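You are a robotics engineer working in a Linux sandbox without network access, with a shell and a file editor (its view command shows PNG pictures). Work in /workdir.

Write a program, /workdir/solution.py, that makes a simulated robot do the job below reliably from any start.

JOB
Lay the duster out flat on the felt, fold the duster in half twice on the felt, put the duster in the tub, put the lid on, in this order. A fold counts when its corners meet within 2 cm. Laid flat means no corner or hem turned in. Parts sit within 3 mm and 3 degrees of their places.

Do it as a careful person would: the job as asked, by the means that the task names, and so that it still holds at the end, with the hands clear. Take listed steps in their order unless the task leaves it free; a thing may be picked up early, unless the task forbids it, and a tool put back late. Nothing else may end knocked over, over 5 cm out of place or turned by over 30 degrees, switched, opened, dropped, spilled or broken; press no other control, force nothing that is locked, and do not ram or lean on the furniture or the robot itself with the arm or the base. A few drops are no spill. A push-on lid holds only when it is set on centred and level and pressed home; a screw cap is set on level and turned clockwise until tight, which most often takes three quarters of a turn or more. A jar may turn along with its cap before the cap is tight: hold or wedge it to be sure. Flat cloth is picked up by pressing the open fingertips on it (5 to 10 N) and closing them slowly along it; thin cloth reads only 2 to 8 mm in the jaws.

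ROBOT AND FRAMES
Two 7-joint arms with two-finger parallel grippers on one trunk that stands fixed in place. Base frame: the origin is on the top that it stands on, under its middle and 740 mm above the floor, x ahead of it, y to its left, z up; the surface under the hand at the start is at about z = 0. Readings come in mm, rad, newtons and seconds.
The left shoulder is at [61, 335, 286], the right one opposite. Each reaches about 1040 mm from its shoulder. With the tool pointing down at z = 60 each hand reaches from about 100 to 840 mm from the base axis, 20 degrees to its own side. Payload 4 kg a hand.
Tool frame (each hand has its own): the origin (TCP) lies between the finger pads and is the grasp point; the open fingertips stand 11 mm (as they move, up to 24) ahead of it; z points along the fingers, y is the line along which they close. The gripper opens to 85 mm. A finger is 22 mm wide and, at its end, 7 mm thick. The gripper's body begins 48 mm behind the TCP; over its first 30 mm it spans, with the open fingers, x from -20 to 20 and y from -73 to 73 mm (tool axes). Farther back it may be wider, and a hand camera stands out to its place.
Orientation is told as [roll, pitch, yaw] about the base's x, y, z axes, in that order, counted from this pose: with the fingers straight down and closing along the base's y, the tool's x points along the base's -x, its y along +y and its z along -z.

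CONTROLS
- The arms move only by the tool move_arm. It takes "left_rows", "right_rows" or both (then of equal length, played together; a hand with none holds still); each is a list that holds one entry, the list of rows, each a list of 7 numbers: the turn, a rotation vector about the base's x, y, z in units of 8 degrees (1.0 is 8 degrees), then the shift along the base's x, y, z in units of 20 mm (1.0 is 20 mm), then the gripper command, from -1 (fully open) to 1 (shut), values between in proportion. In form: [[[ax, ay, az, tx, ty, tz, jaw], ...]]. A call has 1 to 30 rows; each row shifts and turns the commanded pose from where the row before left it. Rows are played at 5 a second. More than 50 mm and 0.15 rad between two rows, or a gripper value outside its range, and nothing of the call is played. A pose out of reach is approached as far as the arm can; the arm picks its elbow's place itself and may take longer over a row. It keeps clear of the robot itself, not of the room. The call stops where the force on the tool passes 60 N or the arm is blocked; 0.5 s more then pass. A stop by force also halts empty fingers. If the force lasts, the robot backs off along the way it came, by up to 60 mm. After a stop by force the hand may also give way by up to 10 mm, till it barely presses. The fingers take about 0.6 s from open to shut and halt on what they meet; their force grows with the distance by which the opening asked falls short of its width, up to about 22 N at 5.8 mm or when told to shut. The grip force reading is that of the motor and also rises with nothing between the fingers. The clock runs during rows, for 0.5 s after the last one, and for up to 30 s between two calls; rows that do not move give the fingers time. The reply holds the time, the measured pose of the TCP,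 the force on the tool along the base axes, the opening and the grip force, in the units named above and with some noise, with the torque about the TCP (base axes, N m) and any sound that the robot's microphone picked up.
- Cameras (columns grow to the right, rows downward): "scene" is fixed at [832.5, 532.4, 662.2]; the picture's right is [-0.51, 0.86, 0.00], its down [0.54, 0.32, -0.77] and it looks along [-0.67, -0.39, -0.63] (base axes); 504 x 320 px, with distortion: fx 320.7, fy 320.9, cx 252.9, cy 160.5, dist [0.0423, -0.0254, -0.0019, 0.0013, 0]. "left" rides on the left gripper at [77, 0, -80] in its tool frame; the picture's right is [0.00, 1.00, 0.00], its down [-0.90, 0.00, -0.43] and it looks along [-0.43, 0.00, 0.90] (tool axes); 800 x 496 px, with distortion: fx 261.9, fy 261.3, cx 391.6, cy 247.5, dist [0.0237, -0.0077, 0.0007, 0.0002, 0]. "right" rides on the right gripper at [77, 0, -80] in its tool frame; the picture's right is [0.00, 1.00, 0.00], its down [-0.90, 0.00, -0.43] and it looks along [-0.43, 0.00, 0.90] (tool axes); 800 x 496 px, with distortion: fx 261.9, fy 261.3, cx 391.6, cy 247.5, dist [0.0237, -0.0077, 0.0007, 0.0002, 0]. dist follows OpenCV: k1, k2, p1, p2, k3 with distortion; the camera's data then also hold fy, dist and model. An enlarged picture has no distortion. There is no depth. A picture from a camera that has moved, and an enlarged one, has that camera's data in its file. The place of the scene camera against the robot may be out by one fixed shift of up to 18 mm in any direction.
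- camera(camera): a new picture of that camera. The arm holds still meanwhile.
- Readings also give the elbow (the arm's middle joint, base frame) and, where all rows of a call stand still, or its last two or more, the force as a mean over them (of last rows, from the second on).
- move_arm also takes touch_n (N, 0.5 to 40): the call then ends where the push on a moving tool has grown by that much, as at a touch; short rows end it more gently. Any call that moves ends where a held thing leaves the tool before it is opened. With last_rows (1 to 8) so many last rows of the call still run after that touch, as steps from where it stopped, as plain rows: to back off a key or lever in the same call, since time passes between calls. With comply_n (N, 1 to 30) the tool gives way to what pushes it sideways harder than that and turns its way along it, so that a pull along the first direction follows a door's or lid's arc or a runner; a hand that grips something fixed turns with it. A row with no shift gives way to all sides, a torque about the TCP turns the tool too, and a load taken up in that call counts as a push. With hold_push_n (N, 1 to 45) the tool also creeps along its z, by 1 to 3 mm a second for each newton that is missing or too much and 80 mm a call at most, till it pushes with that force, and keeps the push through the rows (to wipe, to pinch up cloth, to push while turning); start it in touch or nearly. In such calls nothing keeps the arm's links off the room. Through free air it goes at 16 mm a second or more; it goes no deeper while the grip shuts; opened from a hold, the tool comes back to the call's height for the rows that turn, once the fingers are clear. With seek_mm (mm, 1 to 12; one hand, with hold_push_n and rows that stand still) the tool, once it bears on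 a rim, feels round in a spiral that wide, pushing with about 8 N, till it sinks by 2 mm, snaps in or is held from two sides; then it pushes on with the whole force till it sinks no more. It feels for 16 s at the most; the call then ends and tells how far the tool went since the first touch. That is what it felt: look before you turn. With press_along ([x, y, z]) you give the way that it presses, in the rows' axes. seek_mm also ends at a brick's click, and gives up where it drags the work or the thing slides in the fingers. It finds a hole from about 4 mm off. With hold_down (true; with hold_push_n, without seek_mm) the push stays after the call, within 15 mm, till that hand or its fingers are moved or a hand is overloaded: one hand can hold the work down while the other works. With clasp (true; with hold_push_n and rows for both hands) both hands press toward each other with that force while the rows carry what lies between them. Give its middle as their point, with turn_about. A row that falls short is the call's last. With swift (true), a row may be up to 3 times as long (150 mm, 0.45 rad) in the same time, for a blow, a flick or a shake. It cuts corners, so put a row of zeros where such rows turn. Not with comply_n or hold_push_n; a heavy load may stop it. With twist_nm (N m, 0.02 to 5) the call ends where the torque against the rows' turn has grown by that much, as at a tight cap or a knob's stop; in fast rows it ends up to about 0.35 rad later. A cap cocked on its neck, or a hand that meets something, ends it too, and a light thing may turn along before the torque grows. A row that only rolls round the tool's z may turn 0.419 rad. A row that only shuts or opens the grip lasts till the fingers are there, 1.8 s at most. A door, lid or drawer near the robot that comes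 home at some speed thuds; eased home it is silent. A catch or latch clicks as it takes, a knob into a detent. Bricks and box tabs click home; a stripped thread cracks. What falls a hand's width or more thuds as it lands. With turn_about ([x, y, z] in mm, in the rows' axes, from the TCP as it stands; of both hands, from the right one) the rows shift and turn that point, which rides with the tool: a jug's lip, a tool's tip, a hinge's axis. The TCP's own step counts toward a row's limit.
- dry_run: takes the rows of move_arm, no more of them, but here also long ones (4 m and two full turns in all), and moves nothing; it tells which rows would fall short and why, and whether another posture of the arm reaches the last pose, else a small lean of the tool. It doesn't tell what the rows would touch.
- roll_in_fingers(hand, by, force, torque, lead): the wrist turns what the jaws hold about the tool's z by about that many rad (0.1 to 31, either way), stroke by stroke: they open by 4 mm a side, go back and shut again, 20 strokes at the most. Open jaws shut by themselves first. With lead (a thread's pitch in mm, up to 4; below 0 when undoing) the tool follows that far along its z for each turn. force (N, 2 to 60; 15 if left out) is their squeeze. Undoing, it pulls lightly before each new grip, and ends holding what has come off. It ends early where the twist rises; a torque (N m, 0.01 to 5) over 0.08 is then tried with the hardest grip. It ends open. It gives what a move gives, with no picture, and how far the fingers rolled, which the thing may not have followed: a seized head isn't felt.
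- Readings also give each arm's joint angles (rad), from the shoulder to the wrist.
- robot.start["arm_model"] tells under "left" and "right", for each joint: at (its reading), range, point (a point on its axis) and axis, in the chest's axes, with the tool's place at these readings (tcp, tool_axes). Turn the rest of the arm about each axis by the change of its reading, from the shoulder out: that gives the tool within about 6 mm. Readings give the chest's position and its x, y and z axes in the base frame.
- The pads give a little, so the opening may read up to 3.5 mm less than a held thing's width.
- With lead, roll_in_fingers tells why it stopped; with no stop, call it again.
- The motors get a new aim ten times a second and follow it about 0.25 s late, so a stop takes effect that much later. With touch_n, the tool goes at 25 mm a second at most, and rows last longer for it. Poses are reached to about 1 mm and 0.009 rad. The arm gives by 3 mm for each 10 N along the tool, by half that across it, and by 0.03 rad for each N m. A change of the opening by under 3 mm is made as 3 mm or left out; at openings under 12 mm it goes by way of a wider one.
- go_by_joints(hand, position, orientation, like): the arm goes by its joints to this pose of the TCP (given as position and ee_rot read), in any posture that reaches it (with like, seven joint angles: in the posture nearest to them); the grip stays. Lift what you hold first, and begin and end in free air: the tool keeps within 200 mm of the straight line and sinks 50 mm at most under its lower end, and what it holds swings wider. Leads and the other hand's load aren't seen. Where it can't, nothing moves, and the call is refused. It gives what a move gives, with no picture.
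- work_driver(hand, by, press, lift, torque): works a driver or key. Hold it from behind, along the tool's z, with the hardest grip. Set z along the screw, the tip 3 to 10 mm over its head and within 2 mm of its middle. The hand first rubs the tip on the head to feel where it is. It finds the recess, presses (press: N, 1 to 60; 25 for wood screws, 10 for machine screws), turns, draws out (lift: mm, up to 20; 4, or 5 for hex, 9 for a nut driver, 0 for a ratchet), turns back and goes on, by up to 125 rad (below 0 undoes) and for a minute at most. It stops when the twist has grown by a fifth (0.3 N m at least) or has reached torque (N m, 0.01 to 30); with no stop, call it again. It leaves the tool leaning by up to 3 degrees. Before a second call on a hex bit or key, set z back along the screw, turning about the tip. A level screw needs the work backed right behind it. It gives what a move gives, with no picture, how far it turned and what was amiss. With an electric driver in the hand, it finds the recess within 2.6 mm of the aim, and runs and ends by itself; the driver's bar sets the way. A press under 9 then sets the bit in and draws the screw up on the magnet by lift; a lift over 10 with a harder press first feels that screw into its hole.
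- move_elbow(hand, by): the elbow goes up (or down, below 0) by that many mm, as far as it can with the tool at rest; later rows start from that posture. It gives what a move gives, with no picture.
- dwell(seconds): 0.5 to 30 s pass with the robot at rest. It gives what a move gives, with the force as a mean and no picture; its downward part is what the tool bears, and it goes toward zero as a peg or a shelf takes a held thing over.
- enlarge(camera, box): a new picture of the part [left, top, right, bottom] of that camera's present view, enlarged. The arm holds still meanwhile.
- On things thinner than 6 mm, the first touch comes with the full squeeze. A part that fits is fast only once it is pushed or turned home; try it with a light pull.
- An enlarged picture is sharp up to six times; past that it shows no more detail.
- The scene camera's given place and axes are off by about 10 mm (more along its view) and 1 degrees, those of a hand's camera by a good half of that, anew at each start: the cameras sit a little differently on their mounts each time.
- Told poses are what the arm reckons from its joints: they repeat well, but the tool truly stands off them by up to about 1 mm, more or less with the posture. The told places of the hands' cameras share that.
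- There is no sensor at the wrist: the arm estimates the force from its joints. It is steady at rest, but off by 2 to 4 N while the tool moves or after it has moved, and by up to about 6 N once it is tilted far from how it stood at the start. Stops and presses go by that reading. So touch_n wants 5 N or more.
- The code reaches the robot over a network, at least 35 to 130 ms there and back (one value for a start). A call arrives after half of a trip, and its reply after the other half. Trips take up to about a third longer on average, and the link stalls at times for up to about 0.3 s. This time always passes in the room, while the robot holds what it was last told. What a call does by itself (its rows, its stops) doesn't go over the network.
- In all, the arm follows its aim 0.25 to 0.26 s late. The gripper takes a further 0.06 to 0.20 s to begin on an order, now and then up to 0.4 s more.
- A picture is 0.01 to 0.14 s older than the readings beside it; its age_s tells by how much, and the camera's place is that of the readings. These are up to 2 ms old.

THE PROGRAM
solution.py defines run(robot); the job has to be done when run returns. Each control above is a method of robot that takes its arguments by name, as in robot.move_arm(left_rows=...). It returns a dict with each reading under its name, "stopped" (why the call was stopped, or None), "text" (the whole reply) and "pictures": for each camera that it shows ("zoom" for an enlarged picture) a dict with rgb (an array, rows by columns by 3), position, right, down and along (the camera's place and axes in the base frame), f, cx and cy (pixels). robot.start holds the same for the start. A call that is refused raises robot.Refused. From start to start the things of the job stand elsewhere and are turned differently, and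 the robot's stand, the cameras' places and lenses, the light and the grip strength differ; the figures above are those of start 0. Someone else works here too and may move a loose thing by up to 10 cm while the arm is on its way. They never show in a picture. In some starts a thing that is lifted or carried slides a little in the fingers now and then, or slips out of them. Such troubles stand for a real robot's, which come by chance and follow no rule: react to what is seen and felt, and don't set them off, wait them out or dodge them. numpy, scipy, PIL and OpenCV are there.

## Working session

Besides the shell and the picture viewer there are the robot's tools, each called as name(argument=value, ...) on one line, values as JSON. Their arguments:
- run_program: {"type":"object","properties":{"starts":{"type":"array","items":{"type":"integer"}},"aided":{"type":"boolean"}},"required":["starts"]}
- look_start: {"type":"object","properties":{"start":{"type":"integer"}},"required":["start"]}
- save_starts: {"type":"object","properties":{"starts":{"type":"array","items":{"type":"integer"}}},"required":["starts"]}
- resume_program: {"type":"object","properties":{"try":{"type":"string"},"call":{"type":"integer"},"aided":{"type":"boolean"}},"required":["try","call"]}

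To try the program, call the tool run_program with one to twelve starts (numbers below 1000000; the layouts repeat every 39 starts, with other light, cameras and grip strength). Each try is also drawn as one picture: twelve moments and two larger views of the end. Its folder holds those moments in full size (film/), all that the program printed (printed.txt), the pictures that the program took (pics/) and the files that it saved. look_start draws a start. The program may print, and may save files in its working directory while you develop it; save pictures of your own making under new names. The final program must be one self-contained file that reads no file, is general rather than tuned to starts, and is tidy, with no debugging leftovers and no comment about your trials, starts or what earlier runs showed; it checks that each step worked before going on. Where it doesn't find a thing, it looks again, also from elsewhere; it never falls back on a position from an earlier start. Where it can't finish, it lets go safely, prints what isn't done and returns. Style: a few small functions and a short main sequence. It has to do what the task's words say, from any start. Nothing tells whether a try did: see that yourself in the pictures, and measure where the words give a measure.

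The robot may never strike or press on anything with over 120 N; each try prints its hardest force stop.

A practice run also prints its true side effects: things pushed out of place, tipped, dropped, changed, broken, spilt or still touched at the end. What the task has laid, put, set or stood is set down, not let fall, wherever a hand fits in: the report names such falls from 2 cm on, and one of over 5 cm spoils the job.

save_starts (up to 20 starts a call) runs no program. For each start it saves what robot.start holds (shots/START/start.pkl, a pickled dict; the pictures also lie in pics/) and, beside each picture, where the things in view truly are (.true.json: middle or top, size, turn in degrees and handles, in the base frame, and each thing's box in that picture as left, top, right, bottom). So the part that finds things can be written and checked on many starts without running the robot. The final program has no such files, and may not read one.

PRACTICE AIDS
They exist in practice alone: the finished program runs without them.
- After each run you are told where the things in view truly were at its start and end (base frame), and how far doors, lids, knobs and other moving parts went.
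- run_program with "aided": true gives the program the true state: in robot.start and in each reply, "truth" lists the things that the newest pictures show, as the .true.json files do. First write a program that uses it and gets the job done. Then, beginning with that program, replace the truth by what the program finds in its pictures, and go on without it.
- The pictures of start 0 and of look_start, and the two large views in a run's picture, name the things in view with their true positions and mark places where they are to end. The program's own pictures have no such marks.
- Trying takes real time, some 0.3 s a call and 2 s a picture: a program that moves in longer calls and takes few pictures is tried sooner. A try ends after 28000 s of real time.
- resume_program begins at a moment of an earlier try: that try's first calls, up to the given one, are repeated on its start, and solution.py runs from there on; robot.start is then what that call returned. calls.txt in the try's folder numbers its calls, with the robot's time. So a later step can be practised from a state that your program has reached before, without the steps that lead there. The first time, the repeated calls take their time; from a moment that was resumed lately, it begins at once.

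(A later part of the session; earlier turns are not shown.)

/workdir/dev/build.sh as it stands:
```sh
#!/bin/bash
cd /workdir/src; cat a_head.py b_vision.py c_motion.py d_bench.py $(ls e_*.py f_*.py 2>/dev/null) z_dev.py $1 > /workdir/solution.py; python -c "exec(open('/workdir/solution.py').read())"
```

```bash
cd /workdir; cat src/f_fold.py src/f_tub.py
```

```text
# ---------------------------------------------------------------- folding

HALF = DUSTER_SIDE / 2
FOLD_LAY = ((-215, 160), (-205, 125), (-140, 100), (-75, 65), (-25, 28), (0, 11))  # (ahead of the end, height)s
RIDGE_WIDTH = 56


def carried(held, to, turn, z):
    """The hands' poses after they are taken together to that middle and height, and turned about it."""
    spin, level = np.exp(1j * turn), np.mean([pose.z for pose in held.values()])
    return {hand: Pose(to + (pose.at - middle_of(held)) * spin, z + pose.z - level, pose.yaw + turn, pose.lean * spin)
            for hand, pose in held.items()}


def steady_stances(bench, stops, limit):
    """(cost, first poses) with one sideways lean for each hand that serves at all the stops."""
    cost, leans = 0, {}
    for hand in stops[0]:
        best = limit, 0
        for lean in SIDE_LEAN:
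            worst = 40 * lean ** 2
            for pose in (stop[hand] for stop in stops):
                if worst < best[0]:
                    worst = max(worst, 40 * lean ** 2 + bench.strain(hand, pose._replace(lean=pose.lean + lean * np.exp(1j * pose.yaw))))
            best = min(best, (worst, lean), key=cost_of)
        cost, leans[hand] = cost + best[0], best[1]
        if cost >= limit:
            return np.inf, None
    leant = [{hand: pose._replace(lean=pose.lean + leans[hand] * np.exp(1j * pose.yaw)) for hand, pose in stop.items()} for stop in stops]
    cost += max(map(crowding, leant))
    return (cost, leant[0]) if cost < limit else (np.inf, None)


def holds_of(grips):
    """Every way to share two grips out among the hands; near each other, they lean apart."""
    apart = grips[1].at - grips[0].at
    splays = np.array([1, -1]) * unit(apart) * max(0, 170 - abs(apart)) / 600
    for hands, sides in product(permutations(HANDS), product((1j, -1j), repeat=2)):
        yield {hand: Pose(grip.at, 0, wound(hand, grip.at, np.angle(grip.inward * side)), splay)
               for hand, grip, side, splay in zip(hands, grips, sides, splays)}


def fold_path(held, ahead, middle, way):
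    """Lifts a crease, and draws it down that way so that the halves lie on each other with their middle there."""
    end, turn = middle + way * 62, np.angle(way / ahead)
    start, (run, top) = middle_of(held), FOLD_LAY[0]
    rise = [carried(held, start + (end + way * run - start) * share, turn * share, z) for share, z in ((0, 100), (0, top), (0.5, top))]
    return rise + [carried(held, end + way * s, turn, z) for s, z in FOLD_LAY]


def fold_cost(bench, held, ahead, middle, way, limit):
    """(cost, pinching poses) for a fold by this hold."""
    path = fold_path(held, ahead, middle, way)
    cost, poses = steady_stances(bench, [held, path[-1], path[3]], limit)
    return cost + abs(np.angle(way / ahead)) / 2 + abs(middle - 45 * way - middle_of(held)) / 400, poses


def best_fold(bench, creases, spots):
    """The pinching poses, the side that they face, and the spot for the easiest fold along one of these creases."""
    best, limit = None, 2 * OUT
    holds = [(held, grips[0].inward * side) for grips in creases for held in holds_of(grips) for side in (1, -1)
             if steady_stances(bench, [held], OUT)[0] < OUT]
    for (spot_cost, middle, way), (held, ahead) in product(spots, holds):
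        if spot_cost < limit and along(way, ahead) > -0.1:
            cost, poses = fold_cost(bench, held, ahead, middle, way, min(OUT, limit - spot_cost))
            if spot_cost + cost < limit:
                best, limit = (touching(poses), ahead, middle, way), spot_cost + cost
    if not best:
        raise Hitch('the hands do not reach to fold the duster')
    return best


def fold_spots(bench, width, onward):
    """(cost, middle, way)s on the felt for a folded duster of this width; onward(middle, way) costs the next step."""
    spots, shape, trail = [], rectangle(HALF + 20, width + 10), np.linspace(-0.5j, 0.5j, 7) * width - 140
    for way in bench.felt.axis * np.exp(2j * np.pi * np.arange(12) / 12):
        for middle in grid(bench.felt.at, 105, 52.5, bench.felt.axis).ravel():
            cost = clutter(bench, middle + way * shape, -10) + clutter(bench, middle + way * trail, 30) / 8
            if cost < 3:
                spots.append((cost + onward(middle, way), middle, way))
    return sorted(spots, key=cost_of)


def second_fold_cost(bench, middle, way):
    best = OUT
    for held in holds_of([Grip(middle + side * 60 * way, 1j * way) for side in (1, -1)]):
        for ahead, shift in product((1j * way, -1j * way), (0, -60)):
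            best = min(best, fold_cost(bench, held, ahead, middle + shift * ahead, ahead, best)[0])
    return best


def facing(ring, way):
    """The outline's corners, beginning with the side that faces that way."""
    quad = quad_of(ring)
    return np.roll(quad, -np.argmax(along(quad + np.roll(quad, -1), way)))


def lay_crease(bench, held, ahead, middle, way):
    path, bench.duster = fold_path(held, ahead, middle, way), middle
    bench.arms.follow(path[:4], 25)
    bench.arms.follow(path[4:], 20)
    release_crease(bench)


def as_reached(bench, poses):
    return {hand: pose._replace(at=bench.arms.pose(hand).at) for hand, pose in poses.items()}


def fold_once(bench, ring):
    """Lifts the flat duster by the middles of two hems and lays it down double; returns the way to its crease."""
    quad = quad_of(ring)
    middles, creases = (quad + np.roll(quad, -1)) / 2, []
    for a, b in (middles[::2], middles[1::2]):
        across = unit(b - a)
        creases.append([Grip(a + 18 * across, 1j * across), Grip(b - 18 * across, 1j * across)])
    poses, *lay = best_fold(bench, creases, fold_spots(bench, DUSTER_SIDE, lambda *spot: second_fold_cost(bench, *spot)))
    hover(bench, poses, [CREASE_WIDTH] * 2, fold_path(poses, *lay), ring)
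    pinch(bench, poses, 7)
    lay_crease(bench, as_reached(bench, poses), *lay)
    return lay[-1]


def take_ridge(bench, poses):
    """Pinches the folded edge and lifts it, which raises both layers as a ridge between the other hand's fingers."""
    arms, (at_hems, at_fold) = bench.arms, poses
    held = {at_hems: backed_off(poses[at_hems], 5)}
    arms.follow([held], 20)
    pinch(bench, {at_fold: poses[at_fold]}, 7)
    lifter, inward = as_reached(bench, poses)[at_fold], unit(poses[at_hems].at - poses[at_fold].at)
    arms.follow([{at_fold: lifter._replace(at=lifter.at + 4 * inward, z=40)}], 15)
    arms.set_jaws([at_hems], 14)
    held[at_fold] = lifter._replace(z=16)
    arms.follow([held], 15)
    arms.set_jaws([at_hems], 0)
    if not arms.holds(at_hems):
        raise Hitch('the ridge was missed')
    held[at_fold] = held[at_fold]._replace(at=lifter.at - 2 * inward)
    return held


def fold_again(bench, ring, to_crease):
    """Lifts the doubled duster across its middle and lays it down fourfold; returns the way to the new crease."""
    quad = facing(ring, -to_crease)
    across, hems = 1j * unit(quad[1] - quad[0]), quad[:2].mean()
    fold = hems + across * along(quad[2:].mean() - hems, across)
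    crease = [Grip(hems + 18 * across, 1j * across), Grip(fold - 8 * across, 1j * across)]
    spots = fold_spots(bench, HALF, lambda middle, way: stowing_plan(bench, Grip(middle + 52 * way, -way), ROUGH_LEANS)[0])
    poses, *lay = best_fold(bench, [crease], spots)
    hover(bench, poses, (RIDGE_WIDTH, CREASE_WIDTH), fold_path(poses, *lay), ring)
    lay_crease(bench, take_ridge(bench, poses), *lay)
    return lay[-1]


def is_folded(bench, ring, to_crease, width):
    """Whether the duster lies on the felt as a neat oblong; a layer that is askew or short makes another stand out."""
    quad = facing(ring, to_crease)
    local = (ring - quad[:2].mean()) / (1j * unit(quad[1] - quad[0]))
    return (HALF - 12 < local.real.max() < HALF + 12 and width - 14 < np.ptp(local.imag) < width + 16
            and area(ring) > 0.9 * HALF * width and outside(bench.felt, ring).max() < 5)


# ---------------------------------------------------------------- the tub

TUB_LAY = ((-130, 155), (-115, 125), (-60, 100), (-15, 72), (15, 52), (30, 30), (32, 16))  # (ahead of its middle, height)s
TUB_LEANS = [complex(pitch, roll) for roll in (0, 0.15, -0.15, 0.3, -0.3) for pitch in (0.2, 0.4, 0)]
ROUGH_LEANS = [0.3, 0.2 + 0.25j, 0.2 - 0.25j]
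BITE, BITE_WIDTH, FOUR_LAYERS = 52, 60, 4


def tub_path(held, ahead, tub, way, lean):
    """Lifts the folded duster by its crease and draws it over the tub's rim and down inside, that way."""
    (hand, pose), top = *held.items(), TUB_LAY[0][1]
    lay = [Pose(tub.at + way * s, z, pose.yaw + np.angle(way / ahead), way * lean) for s, z in TUB_LAY]
    rise = [between(pose, lay[0], share)._replace(z=z) for share, z in ((0, top / 2), (0.15, top), (0.6, top))]
    return [{hand: stop} for stop in rise + lay]


def stowing_plan(bench, grip, leans):
    """(cost, pinching pose, way, lean) for the easiest way to take the duster to the tub by this grip."""
    best = 2 * OUT, None, 0, 0
    for hand, side in product(HANDS, (1j, -1j)):
        yaw = wound(hand, grip.at, np.angle(grip.inward * side))
        pinch_cost, pose = bench.stance(hand, Pose(grip.at, 0, yaw, 0j), SIDE_LEAN * np.exp(1j * yaw))
        for way, lean in product(bench.tub.axis * QUARTERS, leans):
            cost = pinch_cost + 30 * abs(pose.lean) ** 2 + 25 * lean.imag ** 2 + 3 * (lean.real - 0.25) ** 2
            cost += abs(np.angle(-way / grip.inward)) / 2 + abs(bench.tub.at - 130 * way - grip.at) / 300
            if cost < best[0]:
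                path = tub_path({hand: pose}, -grip.inward, bench.tub, way, lean)
                cost += max(bench.strain(hand, path[k][hand]) for k in (2, 3, -1))
                best = min(best, (cost, {hand: pose}, way, lean), key=cost_of)
    return best


def stow(bench, ring, to_crease):
    """Sweeps all layers at the crease into the fingers, and lays the duster in the tub."""
    arms, quad = bench.arms, facing(ring, to_crease)
    ahead = -1j * unit(quad[1] - quad[0])
    bench.tub = bench.measure(TUB, bench.tub)
    _, poses, way, lean = stowing_plan(bench, Grip(quad[:2].mean() - ahead * (BITE - BITE_WIDTH / 2), -ahead), TUB_LEANS)
    if not poses:
        raise Hitch('no hand reaches both the duster and the tub')
    (hand, pose), = touching(poses).items()
    tipped = {hand: pose._replace(lean=pose.lean - 0.05 * ahead)}  # the outer finger is to stay on the felt
    hover(bench, tipped, [BITE_WIDTH], tub_path(poses, ahead, bench.tub, way, lean), ring)
    pinch(bench, tipped, 10, [-ahead * (BITE_WIDTH / 2 - 2)], pauses=(35, 18))
    if arms.state[hand + '_opening'] < FOUR_LAYERS:
        wipe_off(bench, 30)
        raise Hitch('the pinch missed some layers')
    lay_in_tub(bench, as_reached(bench, {hand: pose}), ahead, way, lean)


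def lay_in_tub(bench, held, ahead, way, lean):
    """Draws the duster over the rim, looks whether the tub still stands there, and lowers it inside."""
    arms, (hand,) = bench.arms, held
    for _ in range(4):
        path = tub_path(held, ahead, bench.tub, way, lean)
        arms.follow(path[:4], 25)
        arms.follow(path[4:7], 18)
        seen = locate(bench.picture(hand), FULL_TUB, bench.tub.at, 130)
        if not seen or abs(seen.at - bench.tub.at) < 9:
            break
        held, ahead, bench.tub = arms.poses(held), way, seen
        way = max(seen.axis * QUARTERS, key=lambda quarter: along(quarter, ahead))
    if arms.feel(path[7:], 5, 12) and arms.pose(hand).z > 25:
        raise Hitch('the hand met the tub')
    arms.set_jaws([hand], 30)
    arms.follow([raised(arms.poses(held), 70)], 20)


def tub_contents(bench):
    """The outline of the duster if most of it lies in the tub, else None."""
    bench.tub = bench.measure(FULL_TUB, bench.tub)
    ring = duster_ring([bench.view], bench.tub.at, 200, 1.2, bench.felt, None)
    return ring if ring is not None and outside(bench.tub, ring.mean()) < 0 else None


def lies_neatly(bench, ring):
    """Whether the duster lies within the tub's walls, still folded to a square."""
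    sides = cv2.minAreaRect(np.float32(np.c_[ring.real, ring.imag]))[1]
    return outside(bench.tub, ring).max() < 0 and HALF - 16 < min(sides) and max(sides) < HALF + 22 and area(ring) > 0.86 * np.prod(sides)


def fetch_out(bench, ring):
    """Lifts the duster out of the tub and lays it on the felt."""
    middle = bench.tub.at + (ring.mean() - bench.tub.at) * min(1, 25 / abs(ring.mean() - bench.tub.at))
    moves = [(0, Move([Grip(middle, way)], ahead, bench.drape)) for way in bench.tub.axis * QUARTERS[:2] for ahead in QUARTERS]
    move, poses, path = best_move(bench, moves)
    hover(bench, raised(poses, 14), [BITE_WIDTH], path)
    pinch(bench, raised(poses, 14), 8)
    bench.arms.follow(hang(bench, list(poses), move.ahead, move.lay)[1], 25)
    wipe_off(bench, CORNER_WIDTH)


def fold_and_stow(bench):
    """Takes each step only when the pictures show that the one before it worked; else it begins anew."""
    creases, stowed = [], False
    while bench.has_time():
        try:
            ring = tub_contents(bench) if stowed else None
            if ring is not None:
                if len(creases) == 2 and lies_neatly(bench, ring):
                    return
                creases = []
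                fetch_out(bench, ring)
            ring, stowed = bench.outline(), False
            if len(creases) == 2 and is_folded(bench, ring, creases[1], HALF):
                stowed = True
                stow(bench, ring, creases[1])
            elif creases and is_folded(bench, ring, creases[0], DUSTER_SIDE):
                creases = [creases[0], fold_again(bench, ring, creases[0])]
            else:
                creases = []
                creases = [fold_once(bench, flatten(bench, ring))]
        except Hitch:
            set_down(bench)
    raise Hitch('it does not come to lie folded in the tub')


# ---------------------------------------------------------------- the lid

KNOB = 28
ASKEW_LID = LID._replace(top=33)


def sized_up(view, kind, seen):
    """The true place of a lid that was looked for at the kind's height, and its true height, from its apparent size."""
    x, y, z = view.frame(view.mount)[0]
    scale = kind.side / seen.side
    return Square(complex(x, y) + (seen.at - complex(x, y)) * scale, seen.axis, kind.side), z - (z - kind.top) * scale


def find_lid(bench):
    """The lid and the height of its top: on the table, on the tub, or roughly where it leans on something."""
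    for attempt in range(6):
        view = bench.look_down(bench.lid.at, 270, bench.lid.axis)
        rough = search([view], ASKEW_LID, bench.lid.at, 130)
        if rough and abs(rough.at - bench.lid.at) < 35:
            seen = refine([view], ASKEW_LID, rough)
            if seen or attempt > 1:
                return sized_up(view, ASKEW_LID, seen) if seen else (rough, ASKEW_LID.top)
        bench.lid = rough or search(bench.all_views(), ASKEW_LID, bench.felt.at, 550) or bench.tub
    raise Hitch('the lid is not to be seen')


def moved_with(pose, lid, goal, about=0):
    """The hand's pose that puts the lid square on the goal's place, by a turn of about that much."""
    turn = about + np.angle((goal.axis / lid.axis / np.exp(1j * about)) ** 4) / 4
    return Pose(goal.at + (pose.at - lid.at) * np.exp(1j * turn), pose.z, pose.yaw + turn, pose.lean * np.exp(1j * turn))


def lid_plan(bench, lid, top, goal):
    """The hand, its pose at the knob just over the lid's plate, and its turn for taking the lid to the goal."""
    found = []
    for hand, heading, lean, quarter in product(HANDS, np.arange(12) * np.pi / 6, SIDE_LEAN, QUARTERS):
        turn = np.angle(goal.axis * quarter / lid.axis)
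        if abs(turn) < 2:
            knob = Pose(lid.at, top + 14 + 11 * abs(lean), wound(hand, lid.at, heading), lean * np.exp(1j * heading))
            take = backed_off(knob, -12)
            put = moved_with(take, lid, goal, turn)
            strain = max(bench.strain(hand, pose._replace(z=110)) for pose in (take, between(take, put, 0.5), put))
            found.append((strain + 12 * lean ** 2 + abs(turn) / 2, hand, take, turn))
    return min(found, key=cost_of)[1:]


def grip_knob(bench, hand, take, lid, top):
    """Lowers the open fingers round the knob while the lid is seen to stay, and shuts them."""
    arms = bench.arms
    arms.jaws[hand] = 66
    bench.go({hand: backed_off(take, 55)})
    for back in (30, 0):
        seen = locate(bench.picture(hand), LID._replace(top=top), lid.at, 130)
        if not seen or abs(seen.at - lid.at) > (15 if top == ASKEW_LID.top else 5):
            raise Hitch('the lid has been moved')
        arms.feel([{hand: backed_off(take, back)}], 5, 9)
    arms.set_jaws([hand], KNOB + 6)
    arms.set_jaws([hand], 0)
    if abs(arms.state[hand + '_opening'] - KNOB) > 5:
        raise Hitch('the knob was missed')


def lower_lid(bench, hand, goal, top, turn=0):
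    """Carries the gripped lid over the goal, squares it by sight, and presses it down; tells if it came to that height."""
    arms, pose = bench.arms, bench.arms.pose(hand)
    clear = pose._replace(z=max(pose.z + 10, 82))
    arms.follow([{hand: clear}, {hand: moved_with(clear, bench.lid, goal, turn)}], 20)
    pose, view = arms.pose(hand), bench.picture(hand)
    kind = LID._replace(top=pose.z - 3)
    bench.lid, height = sized_up(view, kind, locate(view, kind, pose.at, 30) or goal._replace(side=LID.side))
    home = moved_with(pose, bench.lid, goal)._replace(z=pose.z - height + top)
    arms.follow([{hand: home._replace(z=home.z + 14)}], 15)
    arms.feel([{hand: home._replace(z=home.z - 9)}], 3, 15)
    bench.lid = goal
    if 3.5 < arms.pose(hand).z - home.z < 10 and top > LID.top:
        arms.play({hand: [[0] * 6 + [1]] * 2}, hold_push_n=15, seek_mm=5, press_along=[0, 0, -1])
    return arms.pose(hand).z - home.z < 3.5


def let_go(bench):
    """Sets down what is held, opens the fingers and draws low hands back."""
    arms = bench.arms
    for hand in HANDS:
        if arms.holds(hand) and arms.state[hand + '_contact_force'][2] < 8:
            arms.feel([{hand: arms.pose(hand)._replace(z=6)}], 5, 9)
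        if arms.jaws[hand] < 60:
            arms.set_jaws([hand], 60)
        if arms.pose(hand).z < 100:
            arms.play(arms.rows([{hand: backed_off(arms.pose(hand), 50)}], 25, 0.14))


def put_lid_on(bench):
    """Seats the lid on the tub; where it does not go home it is laid on the felt, and tub and lid are measured anew."""
    aside, seated = Square(bench.middle, bench.felt.axis, LID.side), False
    for _ in range(10):
        try:
            lid, top = find_lid(bench)
            bench.lid = lid
            if seated and abs(top - SEATED_LID.top) < 5 and abs(lid.at - bench.tub.at) < 15:
                return
            seated, goal = False, aside
            if top < 20:
                goal = bench.tub = bench.measure(FULL_TUB, bench.tub)
            hand, take, turn = lid_plan(bench, lid, top, goal)
            grip_knob(bench, hand, take, lid, top)
            seated = goal is not aside and lower_lid(bench, hand, goal, SEATED_LID.top, turn)
            if not seated:
                lower_lid(bench, hand, aside, LID.top, turn if goal is aside else 0)
        except Hitch:
            pass
        let_go(bench)
    raise Hitch('it does not go home')


def run(robot):
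    bench = Bench(robot)
    for step, undone in ((survey, 'nothing is done'), (fold_and_stow, 'the duster is not put away and the lid is not on'),
                         (put_lid_on, 'the lid is not on')):
        try:
            step(bench)
        except (Hitch, robot.Refused) as hitch:
            print(f'Unfinished, {undone}: {hitch}.')
            return let_go(bench)
    print('The duster lies folded in the tub and the lid is on.')
```

```bash
cd /workdir; cat src/z_dev.py; cat dev/lg.sh; ls dev; ls
```

```text
# ---- dev tail
import time, pickle, sys, traceback
T0=time.time(); REC=[]
def log(*a,out=False):
    t=f"[{time.time()-T0:.0f}] "+' '.join(str(x).replace("np.float64","").replace("np.complex128","") for x in a)
    open('log.txt','a').write(t+'\n')
    if out: print(t)
def fmt(p): return f'({p.at.real:.0f},{p.at.imag:.0f},{p.z:.0f} y{np.degrees(p.yaw):.0f} l{np.degrees(abs(p.lean)):.0f})'
def fmts(P): return ' '.join(h[0]+fmt(p) for h,p in P.items())
class Spy:
    def __init__(s,r): SPY[:]=[s]; s.r=r; s.start=r.start; s.Refused=r.Refused; s.truth={}; s.n=0; s.t=0
    def __getattr__(s,name):
        f=getattr(s.r,name)
        def g(**k):
            s.n+=1
            if s.t>LIMIT: raise SystemError('time limit')
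            try: r=f(**k)
            except s.Refused as e: log(s.n,'REFUSED',name,e); raise
            if r.get("t",s.t)-s.t>14: log(s.n,"LONG",name,round(r["t"]-s.t,1))
            s.last=r
            s.t=r.get("t",s.t)
            if name in('camera','enlarge'): s.truth.update({t['name']:t for t in r.get('truth',[])})
            if name=='dry_run':
                for key in r:
                    if 'fall short' in key: log(s.n,'dry',key[:5],r[key].split("(",1)[-1][:60])
            elif r.get('stopped'): log(s.n,'touch' if 'as much as' in r['stopped'] else 'STOP',r['stopped'][11:30 if 'as much as' in r['stopped'] else 100])
            if name=='move_elbow': log(s.n,'elbow',k['hand'],r[k['hand']+'_elbow'])
            return r
        return g
def sq(q): return None if not q else f'({q.at.real:.1f},{q.at.imag:.1f} {np.degrees(np.angle(q.axis)):.1f} {q.side:.1f})'
def save(): pickle.dump(REC,open('rec.pkl','wb'))
_bm=best_move
def best_move(bench,moves):
    t=time.time(); r=_bm(bench,moves); d=[c for c,m in moves if m is r[0]][0]
    log(f'  move V{VARIANT[0]} doubt {d:.1f}',fmts(r[1]),'->',fmts(r[2][-1]),f'{time.time()-t:.1f}s'); REC[-1]['grips']=[g.at for g in r[0].grips]; REC[-1]['tag']=REC[-1].get('tag','')+f' V{VARIANT[0]}'; save(); return r
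_st=stretch
def stretch(bench,sure):
    a=bench.arms; s0=abs(a.pose('left').at-a.pose('right').at); _st(bench,sure); r=abs(a.pose("left").at-a.pose("right").at); log(f"  stretch {int(sure)} {s0:.0f}->{r:.0f}",a.state['left_opening'],a.state['right_opening']); return r
_pi=pinch
def pinch(bench,*a,**k):
    r=_pi(bench,*a,**k); A=bench.arms; log('  pinched n',bench.robot.n,[(h[0],A.state[h+'_opening'],round(A.pose(h).z,1),A.state[h+'_contact_force'][2]) for h in HANDS if A.jaws[h]==0]); return r
_ld=Bench.look_down
def look_down(s,*a,**k): s.lastview=_ld(s,*a,**k); return s.lastview
Bench.look_down=look_down
_ol=Bench.outline
def outline(b):
    ring=_ol(b); spy=b.robot
    d=spy.truth.get('duster',{}); cs=corners_of(ring); v=b.ringview
    P=grid(ring.mean(),260,1.0,b.felt.axis)[::-1]
    REC.append(dict(ring=ring,truth=d,img=v.read(v.rgb,P,2).astype(np.uint8),P0=P[0,0],ax=b.felt.axis,n=spy.n)); save()
    pickle.dump({k:v for k,v in vars(b).items() if k in('wall','mounts','duster','last_held','middle')} | {k:tuple(getattr(b,k)) for k in ('felt','tub','lid')},open(f'bench{spy.n}.pkl','wb'))
    log(f'#{len(REC)} n{spy.n} t{spy.t:.0f} area {area(ring)/297**2:.3f} open',d.get('lies_open'),[(round(np.degrees(c.angle)),round(c.blunt)) for c in cs] if len(cs)<6 else len(cs))
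    return ring
Bench.outline=outline
_run=run
def run(robot):
    spy=Spy(robot); b=Bench(spy)
    try: test(spy,b) if 'test' in globals() else _run(spy)
    except Exception as e:
        log('EXC',repr(e),[(f.name,f.lineno) for f in traceback.extract_tb(e.__traceback__)][1:],out=True)
    log('end t',spy.t,'calls',spy.n,[round(area(r['ring'])/297**2,2) for r in REC],out=True)

def wrap(name,show):
    f=globals()[name]
    def g(*a,**k):
        t=time.time(); r=f(*a,**k); log(' ',name,show(r,*a),f'{time.time()-t:.0f}s'); return r
    globals()[name]=g
wrap('best_fold',lambda r,*a:fmts(r[0])+' -> '+fmts(fold_path(*r)[-1]))
wrap('lid_plan',lambda r,*a:r[0]+fmt(r[1])+f' turn {r[2]:.2f}')
wrap('fold_spots',lambda r,*a:f'{len(r)} best {r[0][0]:.1f}' if r else 'none')
def corners4(b):
    d=b.robot.truth.get('duster')
    if d: C=np.array(d['own_corners']); return [round(np.linalg.norm(C[i]-C[j])) for i,j in ((0,1),(1,2),(2,3),(3,0),(0,2),(1,3))]
_if=is_folded
def is_folded(b,ring,way,width):
    r=_if(b,ring,way,width); quad=facing(ring,way); local=(ring-quad[:2].mean())/(1j*unit(quad[1]-quad[0]))
    REC[-1].setdefault('checks',[]).append((way,width,r)); save()
    log(f'  folded? {width:.0f} {int(r)} n{b.robot.n} len {local.real.max():.0f} wid {np.ptp(local.imag):.0f} way {np.degrees(np.angle(way)):.0f}',corners4(b),out=abs(area(ring)/HALF/width-1)<0.4); return r
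_tr=take_ridge
def take_ridge(b,P):
    r=_tr(b,P); b.robot.camera(camera='scene'); log('  ridge',[b.arms.state[h+'_opening'] for h in P],corners4(b)); return r
_sd=set_down
def set_down(b): log('HITCH',b.robot.n,sys.exc_info()[1],out=True); _sd(b)

wrap('locate',lambda r,v,k,at,*a:f'{k.name} {k.top:.0f} {sq(r)} off {abs(r.at-at) if r else -1:.1f}')
wrap('sized_up',lambda r,*a:f'{sq(r[0])} top {r[1]:.1f}')
wrap('lower_lid',lambda r,b,h,*a:f'{r} {fmt(b.arms.pose(h))} F{b.arms.state[h+"_contact_force"]} n{b.robot.n}')
_ln=lies_neatly
def lies_neatly(b,ring):
    r=_ln(b,ring); sd=cv2.minAreaRect(np.float32(np.c_[ring.real,ring.imag]))[1]
    log(f'  neat? {int(r)} n{b.robot.n} {sd[0]:.0f}x{sd[1]:.0f} fill {area(ring)/np.prod(sd):.2f} out {outside(b.tub,ring).max():.0f}',corners4(b),out=True); return r
_hi=Hitch.__init__
def hi(s,m):
    _hi(s,m); log('hitch:',m,[f.name for f in traceback.extract_stack()[-5:-1]],SPY[0].n if SPY else '',*([SPY[0].last['text'].replace('\n',' | ')[:900]] if 'get there' in m else []))
Hitch.__init__=hi
SPY=[]

LIMIT=800
_lt=lay_in_tub
def lay_in_tub(b,held,*a):
    b.robot.camera(camera='scene'); h,=held; log('  stow pinch',h,b.arms.state[h+'_opening'],corners4(b),fmts(held),out=True); _lt(b,held,*a)
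_lo=locate
def locate(v,k,*a):
    r=_lo(v,k,*a)
    if k is FULL_TUB: S=SPY[0]; log('  at rim',S.last['left_opening'],S.last['right_opening'],corners4(type('B',(),dict(robot=S))),out=True)
    return r
_sm=smooth
def smooth(b,ring): log('  smooth n',b.robot.n); REC[-1]['tag']='smooth'; _sm(b,ring)

_kt=Bench.keep_track
def kt(b,view):
    b.ringview=view; t,l=b.tub,b.lid; _kt(b,view)
    if (t,l)!=(b.tub,b.lid): log('  TRACK tub',round(abs(t.at-b.tub.at)),'lid',round(abs(l.at-b.lid.at)),out=True)
Bench.keep_track=kt

_so=sweep_out
def sweep_out(b,ring,c): log('  sweep n',b.robot.n,round(c.blunt)); REC[-1]['tag']='sweep'; _so(b,ring,c)
_to=turn_over
def turn_over(b,*a): log('  turn n',b.robot.n); REC[-1]['tag']='turn'; _to(b,*a)
_th=try_hold
def try_hold(b,hands,w):
    A=b.arms; pl=A.play; got=[]
    def play(*a,**k):
        r=pl(*a,**k); got.append([(h[0],A.state[h+'_opening']) for h in hands]); return r
    A.play=play
    try: _th(b,hands,w)
    finally: del A.play; log('  tried',got[0])
_wo=wipe_off
def wipe_off(b,w):
    A=b.arms; log('  wipe',[(h[0],A.state[h+'_opening'],fmt(A.pose(h))) for h in b.creeps]); _wo(b,w)
#!/bin/bash
# lg.sh RUN starts...
r=$1; shift; for s in "$@"; do echo == $s; grep -a -E '#|pinched|tried|stretch|HITCH|STOP|FOLD|EXC|sweep|smooth|turn n|move V|folded|neat|stow|TRACK' /workdir/runs/${r}_start$s/log.txt | cut -d' ' -f2- | tr -d "()'" | sed 's/ open .*//; s/ area//; s/ t\([0-9]*\) / t\1 /; s/pinched n//; s/move \(V.\) doubt \([0-9.-]*\).*/\1 d\2/; s/, [0-9.-]*, [0-9.-]*\([],]\)/\1/g; s/the //g; s/force on tool passed its limit at//; s/readings are.*//; s/stretch/st/; s/did not get there.*//; s/; commanded.*//; s/EXC SystemErr.*/LIMIT/' | tr '\n' ' ' | sed 's/#/\n#/g' | tr -s ' '| tr -d ',' | cut -c1-190; done
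__pycache__
both.py
build.sh
col.py
common.py
crn.py
crn2.py
e1.py
e10.py
e11.py
e12.py
e13.py
e14.py
e15.py
e16.py
e16f.py
e17.py
e17f.py
e18.py
e19.py
e2.py
e20.py
e20f.py
e3.py
e4.py
e5.py
e6.py
e7.py
e8.py
e9.py
h11.py
hq.py
k.py
last.sh
lg.sh
lib.py
mast.py
mock.py
mont.py
multi.py
plan.py
r1.py
r2.py
r3.py
rec.py
rect.py
res.sh
resume.py
sheet.py
t1.py
t2.py
t3.py
t3_.py
t4.py
t4_.py
t5_.py
tk.py
v.sh
x.py
x1.py
x2.py
x3.py
x4.py
x5.py
x6.py
x7.py
y1.py
y2.py
y3.py
y4.py
y5.py
z1.py
dev
pics
runs
shots
solution.py
src
src_080
start0
view
```

```bash
cd /workdir; bash dev/build.sh
```

```text
(no output)
```

run_program(starts=[0,3,5,6,7,10], aided=true)

```text
start 0: the program ran to its end; ended at 800 s after 413 calls; force stops 0; side effects: duster is still touched; picture: runs/096_start0/film.png
truly, at the start (base frame, mm): duster middle [-9.0, -154.0, 16.0], its own corners [[81.0, -175.0, 1.0], [29.0, -241.0, 6.0], [-81.0, -88.0, 1.0], [52.0, -79.0, 4.0]], 28% lying open; felt top [262.0, 64.0, 0.0], turned 45.0 degrees; duster tub top [531.0, 183.0, 4.0], turned 128.0 degrees; tub middle [531.0, 183.0, 25.0], turned 128.0 degrees; tub lid middle [313.0, 358.0, 17.0], turned 27.0 degrees
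truly, at the end (base frame, mm): duster middle [158.0, -40.0, 21.0], its own corners [[67.0, -92.0, 37.0], [153.0, -31.0, 3.0], [230.0, 32.0, 50.0], [101.0, -26.0, 38.0]], 24% lying open; felt top [262.0, 64.0, 0.0], turned 45.0 degrees; duster tub top [531.0, 183.0, 4.0], turned 128.0 degrees; tub middle [531.0, 183.0, 25.0], turned 128.0 degrees; tub lid middle [314.0, 358.0, 17.0], turned 27.0 degrees
[165] HITCH 49 the duster slipped out of the fingers
[376] HITCH 112 the duster slipped out of the fingers
[474] HITCH 134 there is no way to lay the duster from this hold
[668] HITCH 191 there is no way to lay the duster from this hold
[737] HITCH 216 the duster slipped out of the fingers
[898] HITCH 260 no clear way for the right and left arm
[988] HITCH 293 the pinch took nothing
[1273] HITCH 387 the duster slipped out of the fingers
[1336] EXC SystemError('time limit') [('run', 1468), ('fold_and_stow', 1343), ('flatten', 1062), ('spread', 947), ('hang', 807), ('can_follow', 395), ('g', 1490)]
[1336] end t 800.4 calls 414 [(0.26), (0.61), (0.81), (0.82), (0.28), (0.26), (0.29), (0.29), (0.35), (0.58), (0.58), (0.65), (0.66), (0.82), (0.77), (0.87), (0.88), (0.29)]

start 3: the program ran to its end; ended at 802 s after 390 calls; force stops 0; side effects: duster is still touched; picture: runs/096_start3/film.png
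truly, at the start (base frame, mm): duster middle [198.0, 102.0, 16.0], its own corners [[288.0, 113.0, 1.0], [261.0, 27.0, 4.0], [107.0, 148.0, 1.0], [240.0, 172.0, 1.0]], 26% lying open; felt top [474.0, 276.0, 0.0], turned 45.0 degrees; duster tub top [730.0, 424.0, 4.0], turned 50.0 degrees; tub middle [730.0, 424.0, 25.0], turned 50.0 degrees; tub lid middle [480.0, 622.0, 17.0], turned -123.0 degrees
truly, at the end (base frame, mm): duster middle [467.0, 283.0, 6.0], its own corners [[456.0, 446.0, 10.0], [654.0, 291.0, 2.0], [461.0, 114.0, 17.0], [325.0, 294.0, 0.0]], 73% lying open; felt top [474.0, 276.0, 0.0], turned 45.0 degrees; duster tub top [730.0, 424.0, 4.0], turned 50.0 degrees; tub middle [730.0, 424.0, 25.0], turned 50.0 degrees; tub lid middle [480.0, 622.0, 17.0], turned -123.0 degrees
[1466] EXC SystemError('time limit') [('run', 1468), ('fold_and_stow', 1343), ('flatten', 1062), ('spread', 952), ('wipe_off', 1604), ('wipe_off', 819), ('rub', 440), ('play', 403), ('g', 1490)]
[1466] end t 801.7 calls 391 [(0.24), (0.28), (0.64), (0.78), (0.64), (0.47), (0.62), (0.72), (0.73), (0.83), (0.83), (0.82), (0.82), (0.86), (0.74), (0.8), (0.85), (0.8)]

start 5: the program ran to its end; ended at 802 s after 424 calls; force stops 0; side effects: duster is still touched; picture: runs/096_start5/film.png
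truly, at the start (base frame, mm): duster middle [-101.0, -161.0, 16.0], its own corners [[-20.0, -154.0, 1.0], [-18.0, -230.0, 16.0], [-194.0, -141.0, 1.0], [-150.0, -82.0, 1.0]], 27% lying open; felt top [262.0, 64.0, 0.0], turned 45.0 degrees; duster tub top [517.0, 169.0, 4.0], turned 37.0 degrees; tub middle [517.0, 169.0, 25.0], turned 37.0 degrees; tub lid middle [263.0, 504.0, 17.0], turned 76.0 degrees
truly, at the end (base frame, mm): duster middle [307.0, -27.0, 5.0], its own corners [[245.0, 123.0, 1.0], [476.0, 14.0, 14.0], [283.0, -163.0, 1.0], [206.0, -24.0, 9.0]], 69% lying open; felt top [262.0, 64.0, 0.0], turned 45.0 degrees; duster tub top [536.0, 193.0, 4.0], turned 39.0 degrees; tub middle [536.0, 193.0, 25.0], turned 39.0 degrees; tub lid middle [263.0, 504.0, 17.0], turned 76.0 degrees
[67] HITCH 27 no clear way for the left and right arm
[82] HITCH 37 no clear way for the right and left arm
[97] HITCH 47 no clear way for the right and left arm
[109] HITCH 57 no clear way for the right and left arm
[119] HITCH 67 no clear way for the right and left arm
[130] HITCH 77 no clear way for the right and left arm
[139] HITCH 87 no clear way for the right and left arm
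[256] HITCH 122 the pinch took nothing
[1346] HITCH 405 there is no way to lay the duster from this hold
[1377] EXC SystemError('time limit') [('run', 1468), ('fold_and_stow', 1343), ('flatten', 1062), ('spread', 945), ('pinch', 1515), ('pinch', 787), ('rub', 440), ('play', 403), ('g', 1490)]
[1377] end t 801.6 calls 425 [(0.25), (0.25), (0.24), (0.24), (0.24), (0.25), (0.25), (0.24), (0.3), (0.33), (0.43), (0.4), (0.42), (0.44), (0.41), (0.69), (0.74), (0.8), (0.64), (0.69), (0.7), (0.72), (0.73), (0.68)]

start 6: the program ran to its end; ended at 802 s after 430 calls; force stops 1, the hardest at 68 N; side effects: none; picture: runs/096_start6/film.png
truly, at the start (base frame, mm): duster middle [-54.0, -112.0, 15.0], its own corners [[45.0, -84.0, 1.0], [36.0, -164.0, 2.0], [-136.0, -92.0, 1.0], [-100.0, -30.0, 1.0]], 27% lying open; felt top [262.0, 64.0, 0.0], turned 45.0 degrees; duster tub top [514.0, 185.0, 4.0], turned 55.0 degrees; tub middle [514.0, 185.0, 25.0], turned 55.0 degrees; tub lid middle [307.0, 389.0, 17.0], turned -67.0 degrees
truly, at the end (base frame, mm): duster middle [210.0, -38.0, 9.0], its own corners [[253.0, -130.0, 10.0], [174.0, 17.0, 5.0], [186.0, -129.0, 1.0], [263.0, -133.0, 14.0]], 26% lying open; felt top [262.0, 64.0, 0.0], turned 45.0 degrees; duster tub top [514.0, 185.0, 4.0], turned 55.0 degrees; tub middle [514.0, 185.0, 25.0], turned 55.0 degrees; tub lid middle [307.0, 389.0, 17.0], turned -67.0 degrees
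 282 no hand gets to look there
[986] HITCH 285 no hand gets to look there
[991] HITCH 288 no hand gets to look there
[996] HITCH 291 no hand gets to look there
[1002] HITCH 294 no hand gets to look there
[1008] HITCH 297 no hand gets to look there
[1012] HITCH 300 no hand gets to look there
[1016] HITCH 303 no hand gets to look there
[1020] HITCH 306 no hand gets to look there
[1025] HITCH 309 no hand gets to look there
[1029] HITCH 312 no hand gets to look there
[1034] HITCH 315 no hand gets to look there
[1039] HITCH 318 no hand gets to look there
[1042] HITCH 321 no hand gets to look there
[1047] HITCH 324 no hand gets to look there
[1052] HITCH 327 no hand gets to look there
[1057] HITCH 330 no hand gets to look there
[1061] HITCH 333 no hand gets to look there
[1065] HITCH 336 no hand gets to look there
[1069] HITCH 339 no hand gets to look there
[1073] HITCH 342 no hand gets to look there
[1078] HITCH 345 no hand gets to look there
[1082] HITCH 348 no hand gets to look there
[1086] HITCH 351 no hand gets to look there
[1089] HITCH 354 no hand gets to look there
[1094] HITCH 357 no hand gets to look there
[1099] HITCH 360 no hand gets to look there
[1104] HITCH 363 no hand gets to look there
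[1108] HITCH 366 no hand gets to look there
[1113] HITCH 369 no hand gets to look there
[1117] HITCH 372 no hand gets to look there
[1121] HITCH 375 no hand gets to look there
[1126] HITCH 378 no hand gets to look there
[1130] HITCH 381 no hand gets to look there
[1136] HITCH 384 no hand gets to look there
[1141] HITCH 387 no hand gets to look there
[1145] HITCH 390 no hand gets to look there
[1151] HITCH 393 no hand gets to look there
[1157] HITCH 396 no hand gets to look there
[1162] HITCH 399 no hand gets to look there
[1168] HITCH 402 no hand gets to look there
[1173] HITCH 405 no hand gets to look there
[1178] HITCH 408 no hand gets to look there
[1182] HITCH 411 no hand gets to look there
[1187] HITCH 414 no hand gets to look there
[1193] HITCH 417 no hand gets to look there
[1198] HITCH 420 no hand gets to look there
[1204] HITCH 423 no hand gets to look there
[1209] HITCH 426 no hand gets to look there
[1215] HITCH 429 no hand gets to look there
[1217] EXC SystemError('time limit') [('run', 1468), ('fold_and_stow', 1343), ('flatten', 1065), ('set_down', 1557), ('set_down', 836), ('set_jaws', 429), ('play', 403), ('g', 1490)]
[1217] end t 801.5 calls 431 [(0.23), (0.24), (0.35), (0.7), (0.83), (0.92), (0.91), (0.87), (0.9), (0.96), (0.48), (0.29), (0.28)]

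start 7: the program ran to its end; ended at 807 s after 402 calls; force stops 2, the hardest at 81 N; side effects: none; picture: runs/096_start7/film.png
truly, at the start (base frame, mm): duster middle [235.0, 132.0, 16.0], its own corners [[339.0, 106.0, 1.0], [279.0, 40.0, 8.0], [152.0, 202.0, 1.0], [282.0, 224.0, 1.0]], 27% lying open; felt top [544.0, 346.0, 0.0], turned 45.0 degrees; duster tub top [744.0, 489.0, 4.0], turned 54.0 degrees; tub middle [744.0, 489.0, 25.0], turned 54.0 degrees; tub lid middle [565.0, 681.0, 17.0], turned -139.0 degrees
truly, at the end (base frame, mm): duster middle [553.0, 295.0, 7.0], its own corners [[406.0, 337.0, 1.0], [597.0, 413.0, 1.0], [687.0, 325.0, 1.0], [523.0, 137.0, 2.0]], 59% lying open; felt top [544.0, 346.0, 0.0], turned 45.0 degrees; duster tub top [744.0, 489.0, 4.0], turned 54.0 degrees; tub middle [744.0, 489.0, 25.0], turned 54.0 degrees; tub lid middle [565.0, 681.0, 17.0], turned -139.0 degrees
[227] HITCH 52 the duster slipped out of the fingers
[319] HITCH 75 the pinch did not hold
[457] HITCH 108 the pinch did not hold
[518] HITCH 125 the pinch did not hold
[635] HITCH 163 the pinch took nothing
[748] HITCH 198 the pinch took nothing
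[1000] HITCH 283 the pinch took nothing
[1036] HITCH 300 the pinch did not hold
[1067] HITCH 316 the duster slipped out of the fingers
[1240] HITCH 357 the pinch took nothing
[1284] HITCH 372 the pinch took nothing
[1384] EXC SystemError('time limit') [('run', 1468), ('fold_and_stow', 1343), ('flatten', 1062), ('spread', 945), ('pinch', 1515), ('pinch', 785), ('touch_down', 778), ('follow', 410), ('play', 403), ('g', 1490)]
[1384] end t 806.7 calls 403 [(0.24), (0.21), (0.29), (0.3), (0.35), (0.36), (0.37), (0.51), (0.54), (0.7), (0.75), (0.78), (0.89), (0.92), (0.83), (0.84), (0.85), (0.26), (0.45), (0.45), (0.46), (0.59)]

start 10: the program ran to its end; ended at 802 s after 386 calls; force stops 0; side effects: duster is still touched; picture: runs/096_start10/film.png
truly, at the start (base frame, mm): duster middle [8.0, -170.0, 15.0], its own corners [[107.0, -190.0, 1.0], [66.0, -264.0, 12.0], [-35.0, -103.0, 1.0], [46.0, -79.0, 1.0]], 27% lying open; felt top [262.0, 64.0, 0.0], turned 45.0 degrees; duster tub top [519.0, 230.0, 4.0], turned 44.0 degrees; tub middle [519.0, 230.0, 25.0], turned 44.0 degrees; tub lid middle [274.0, 375.0, 17.0], turned 66.0 degrees
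truly, at the end (base frame, mm): duster middle [267.0, 48.0, 4.0], its own corners [[251.0, -109.0, 1.0], [63.0, 45.0, 2.0], [278.0, 244.0, 10.0], [396.0, 44.0, 1.0]], 85% lying open; felt top [262.0, 64.0, 0.0], turned 45.0 degrees; duster tub top [519.0, 230.0, 4.0], turned 44.0 degrees; tub middle [519.0, 230.0, 25.0], turned 44.0 degrees; tub lid middle [274.0, 375.0, 17.0], turned 66.0 degrees
[853]   folded? 297 1 n269 len 155 wid 303 way 14 [9, 296, 32, 292, 288, 300]
[959]   folded? 148 0 n293 len 153 wid 165 way 74 [16, 21, 48, 30, 29, 45]
[1318] EXC SystemError('time limit') [('run', 1468), ('fold_and_stow', 1343), ('flatten', 1062), ('spread', 952), ('wipe_off', 1604), ('wipe_off', 820), ('follow', 410), ('play', 403), ('g', 1490)]
[1318] end t 802.4 calls 387 [(0.24), (0.38), (0.55), (0.83), (0.86), (0.87), (0.91), (0.89), (0.86), (0.87), (0.93), (0.96), (0.5), (0.27), (0.46), (0.62), (0.78), (0.85)]
```

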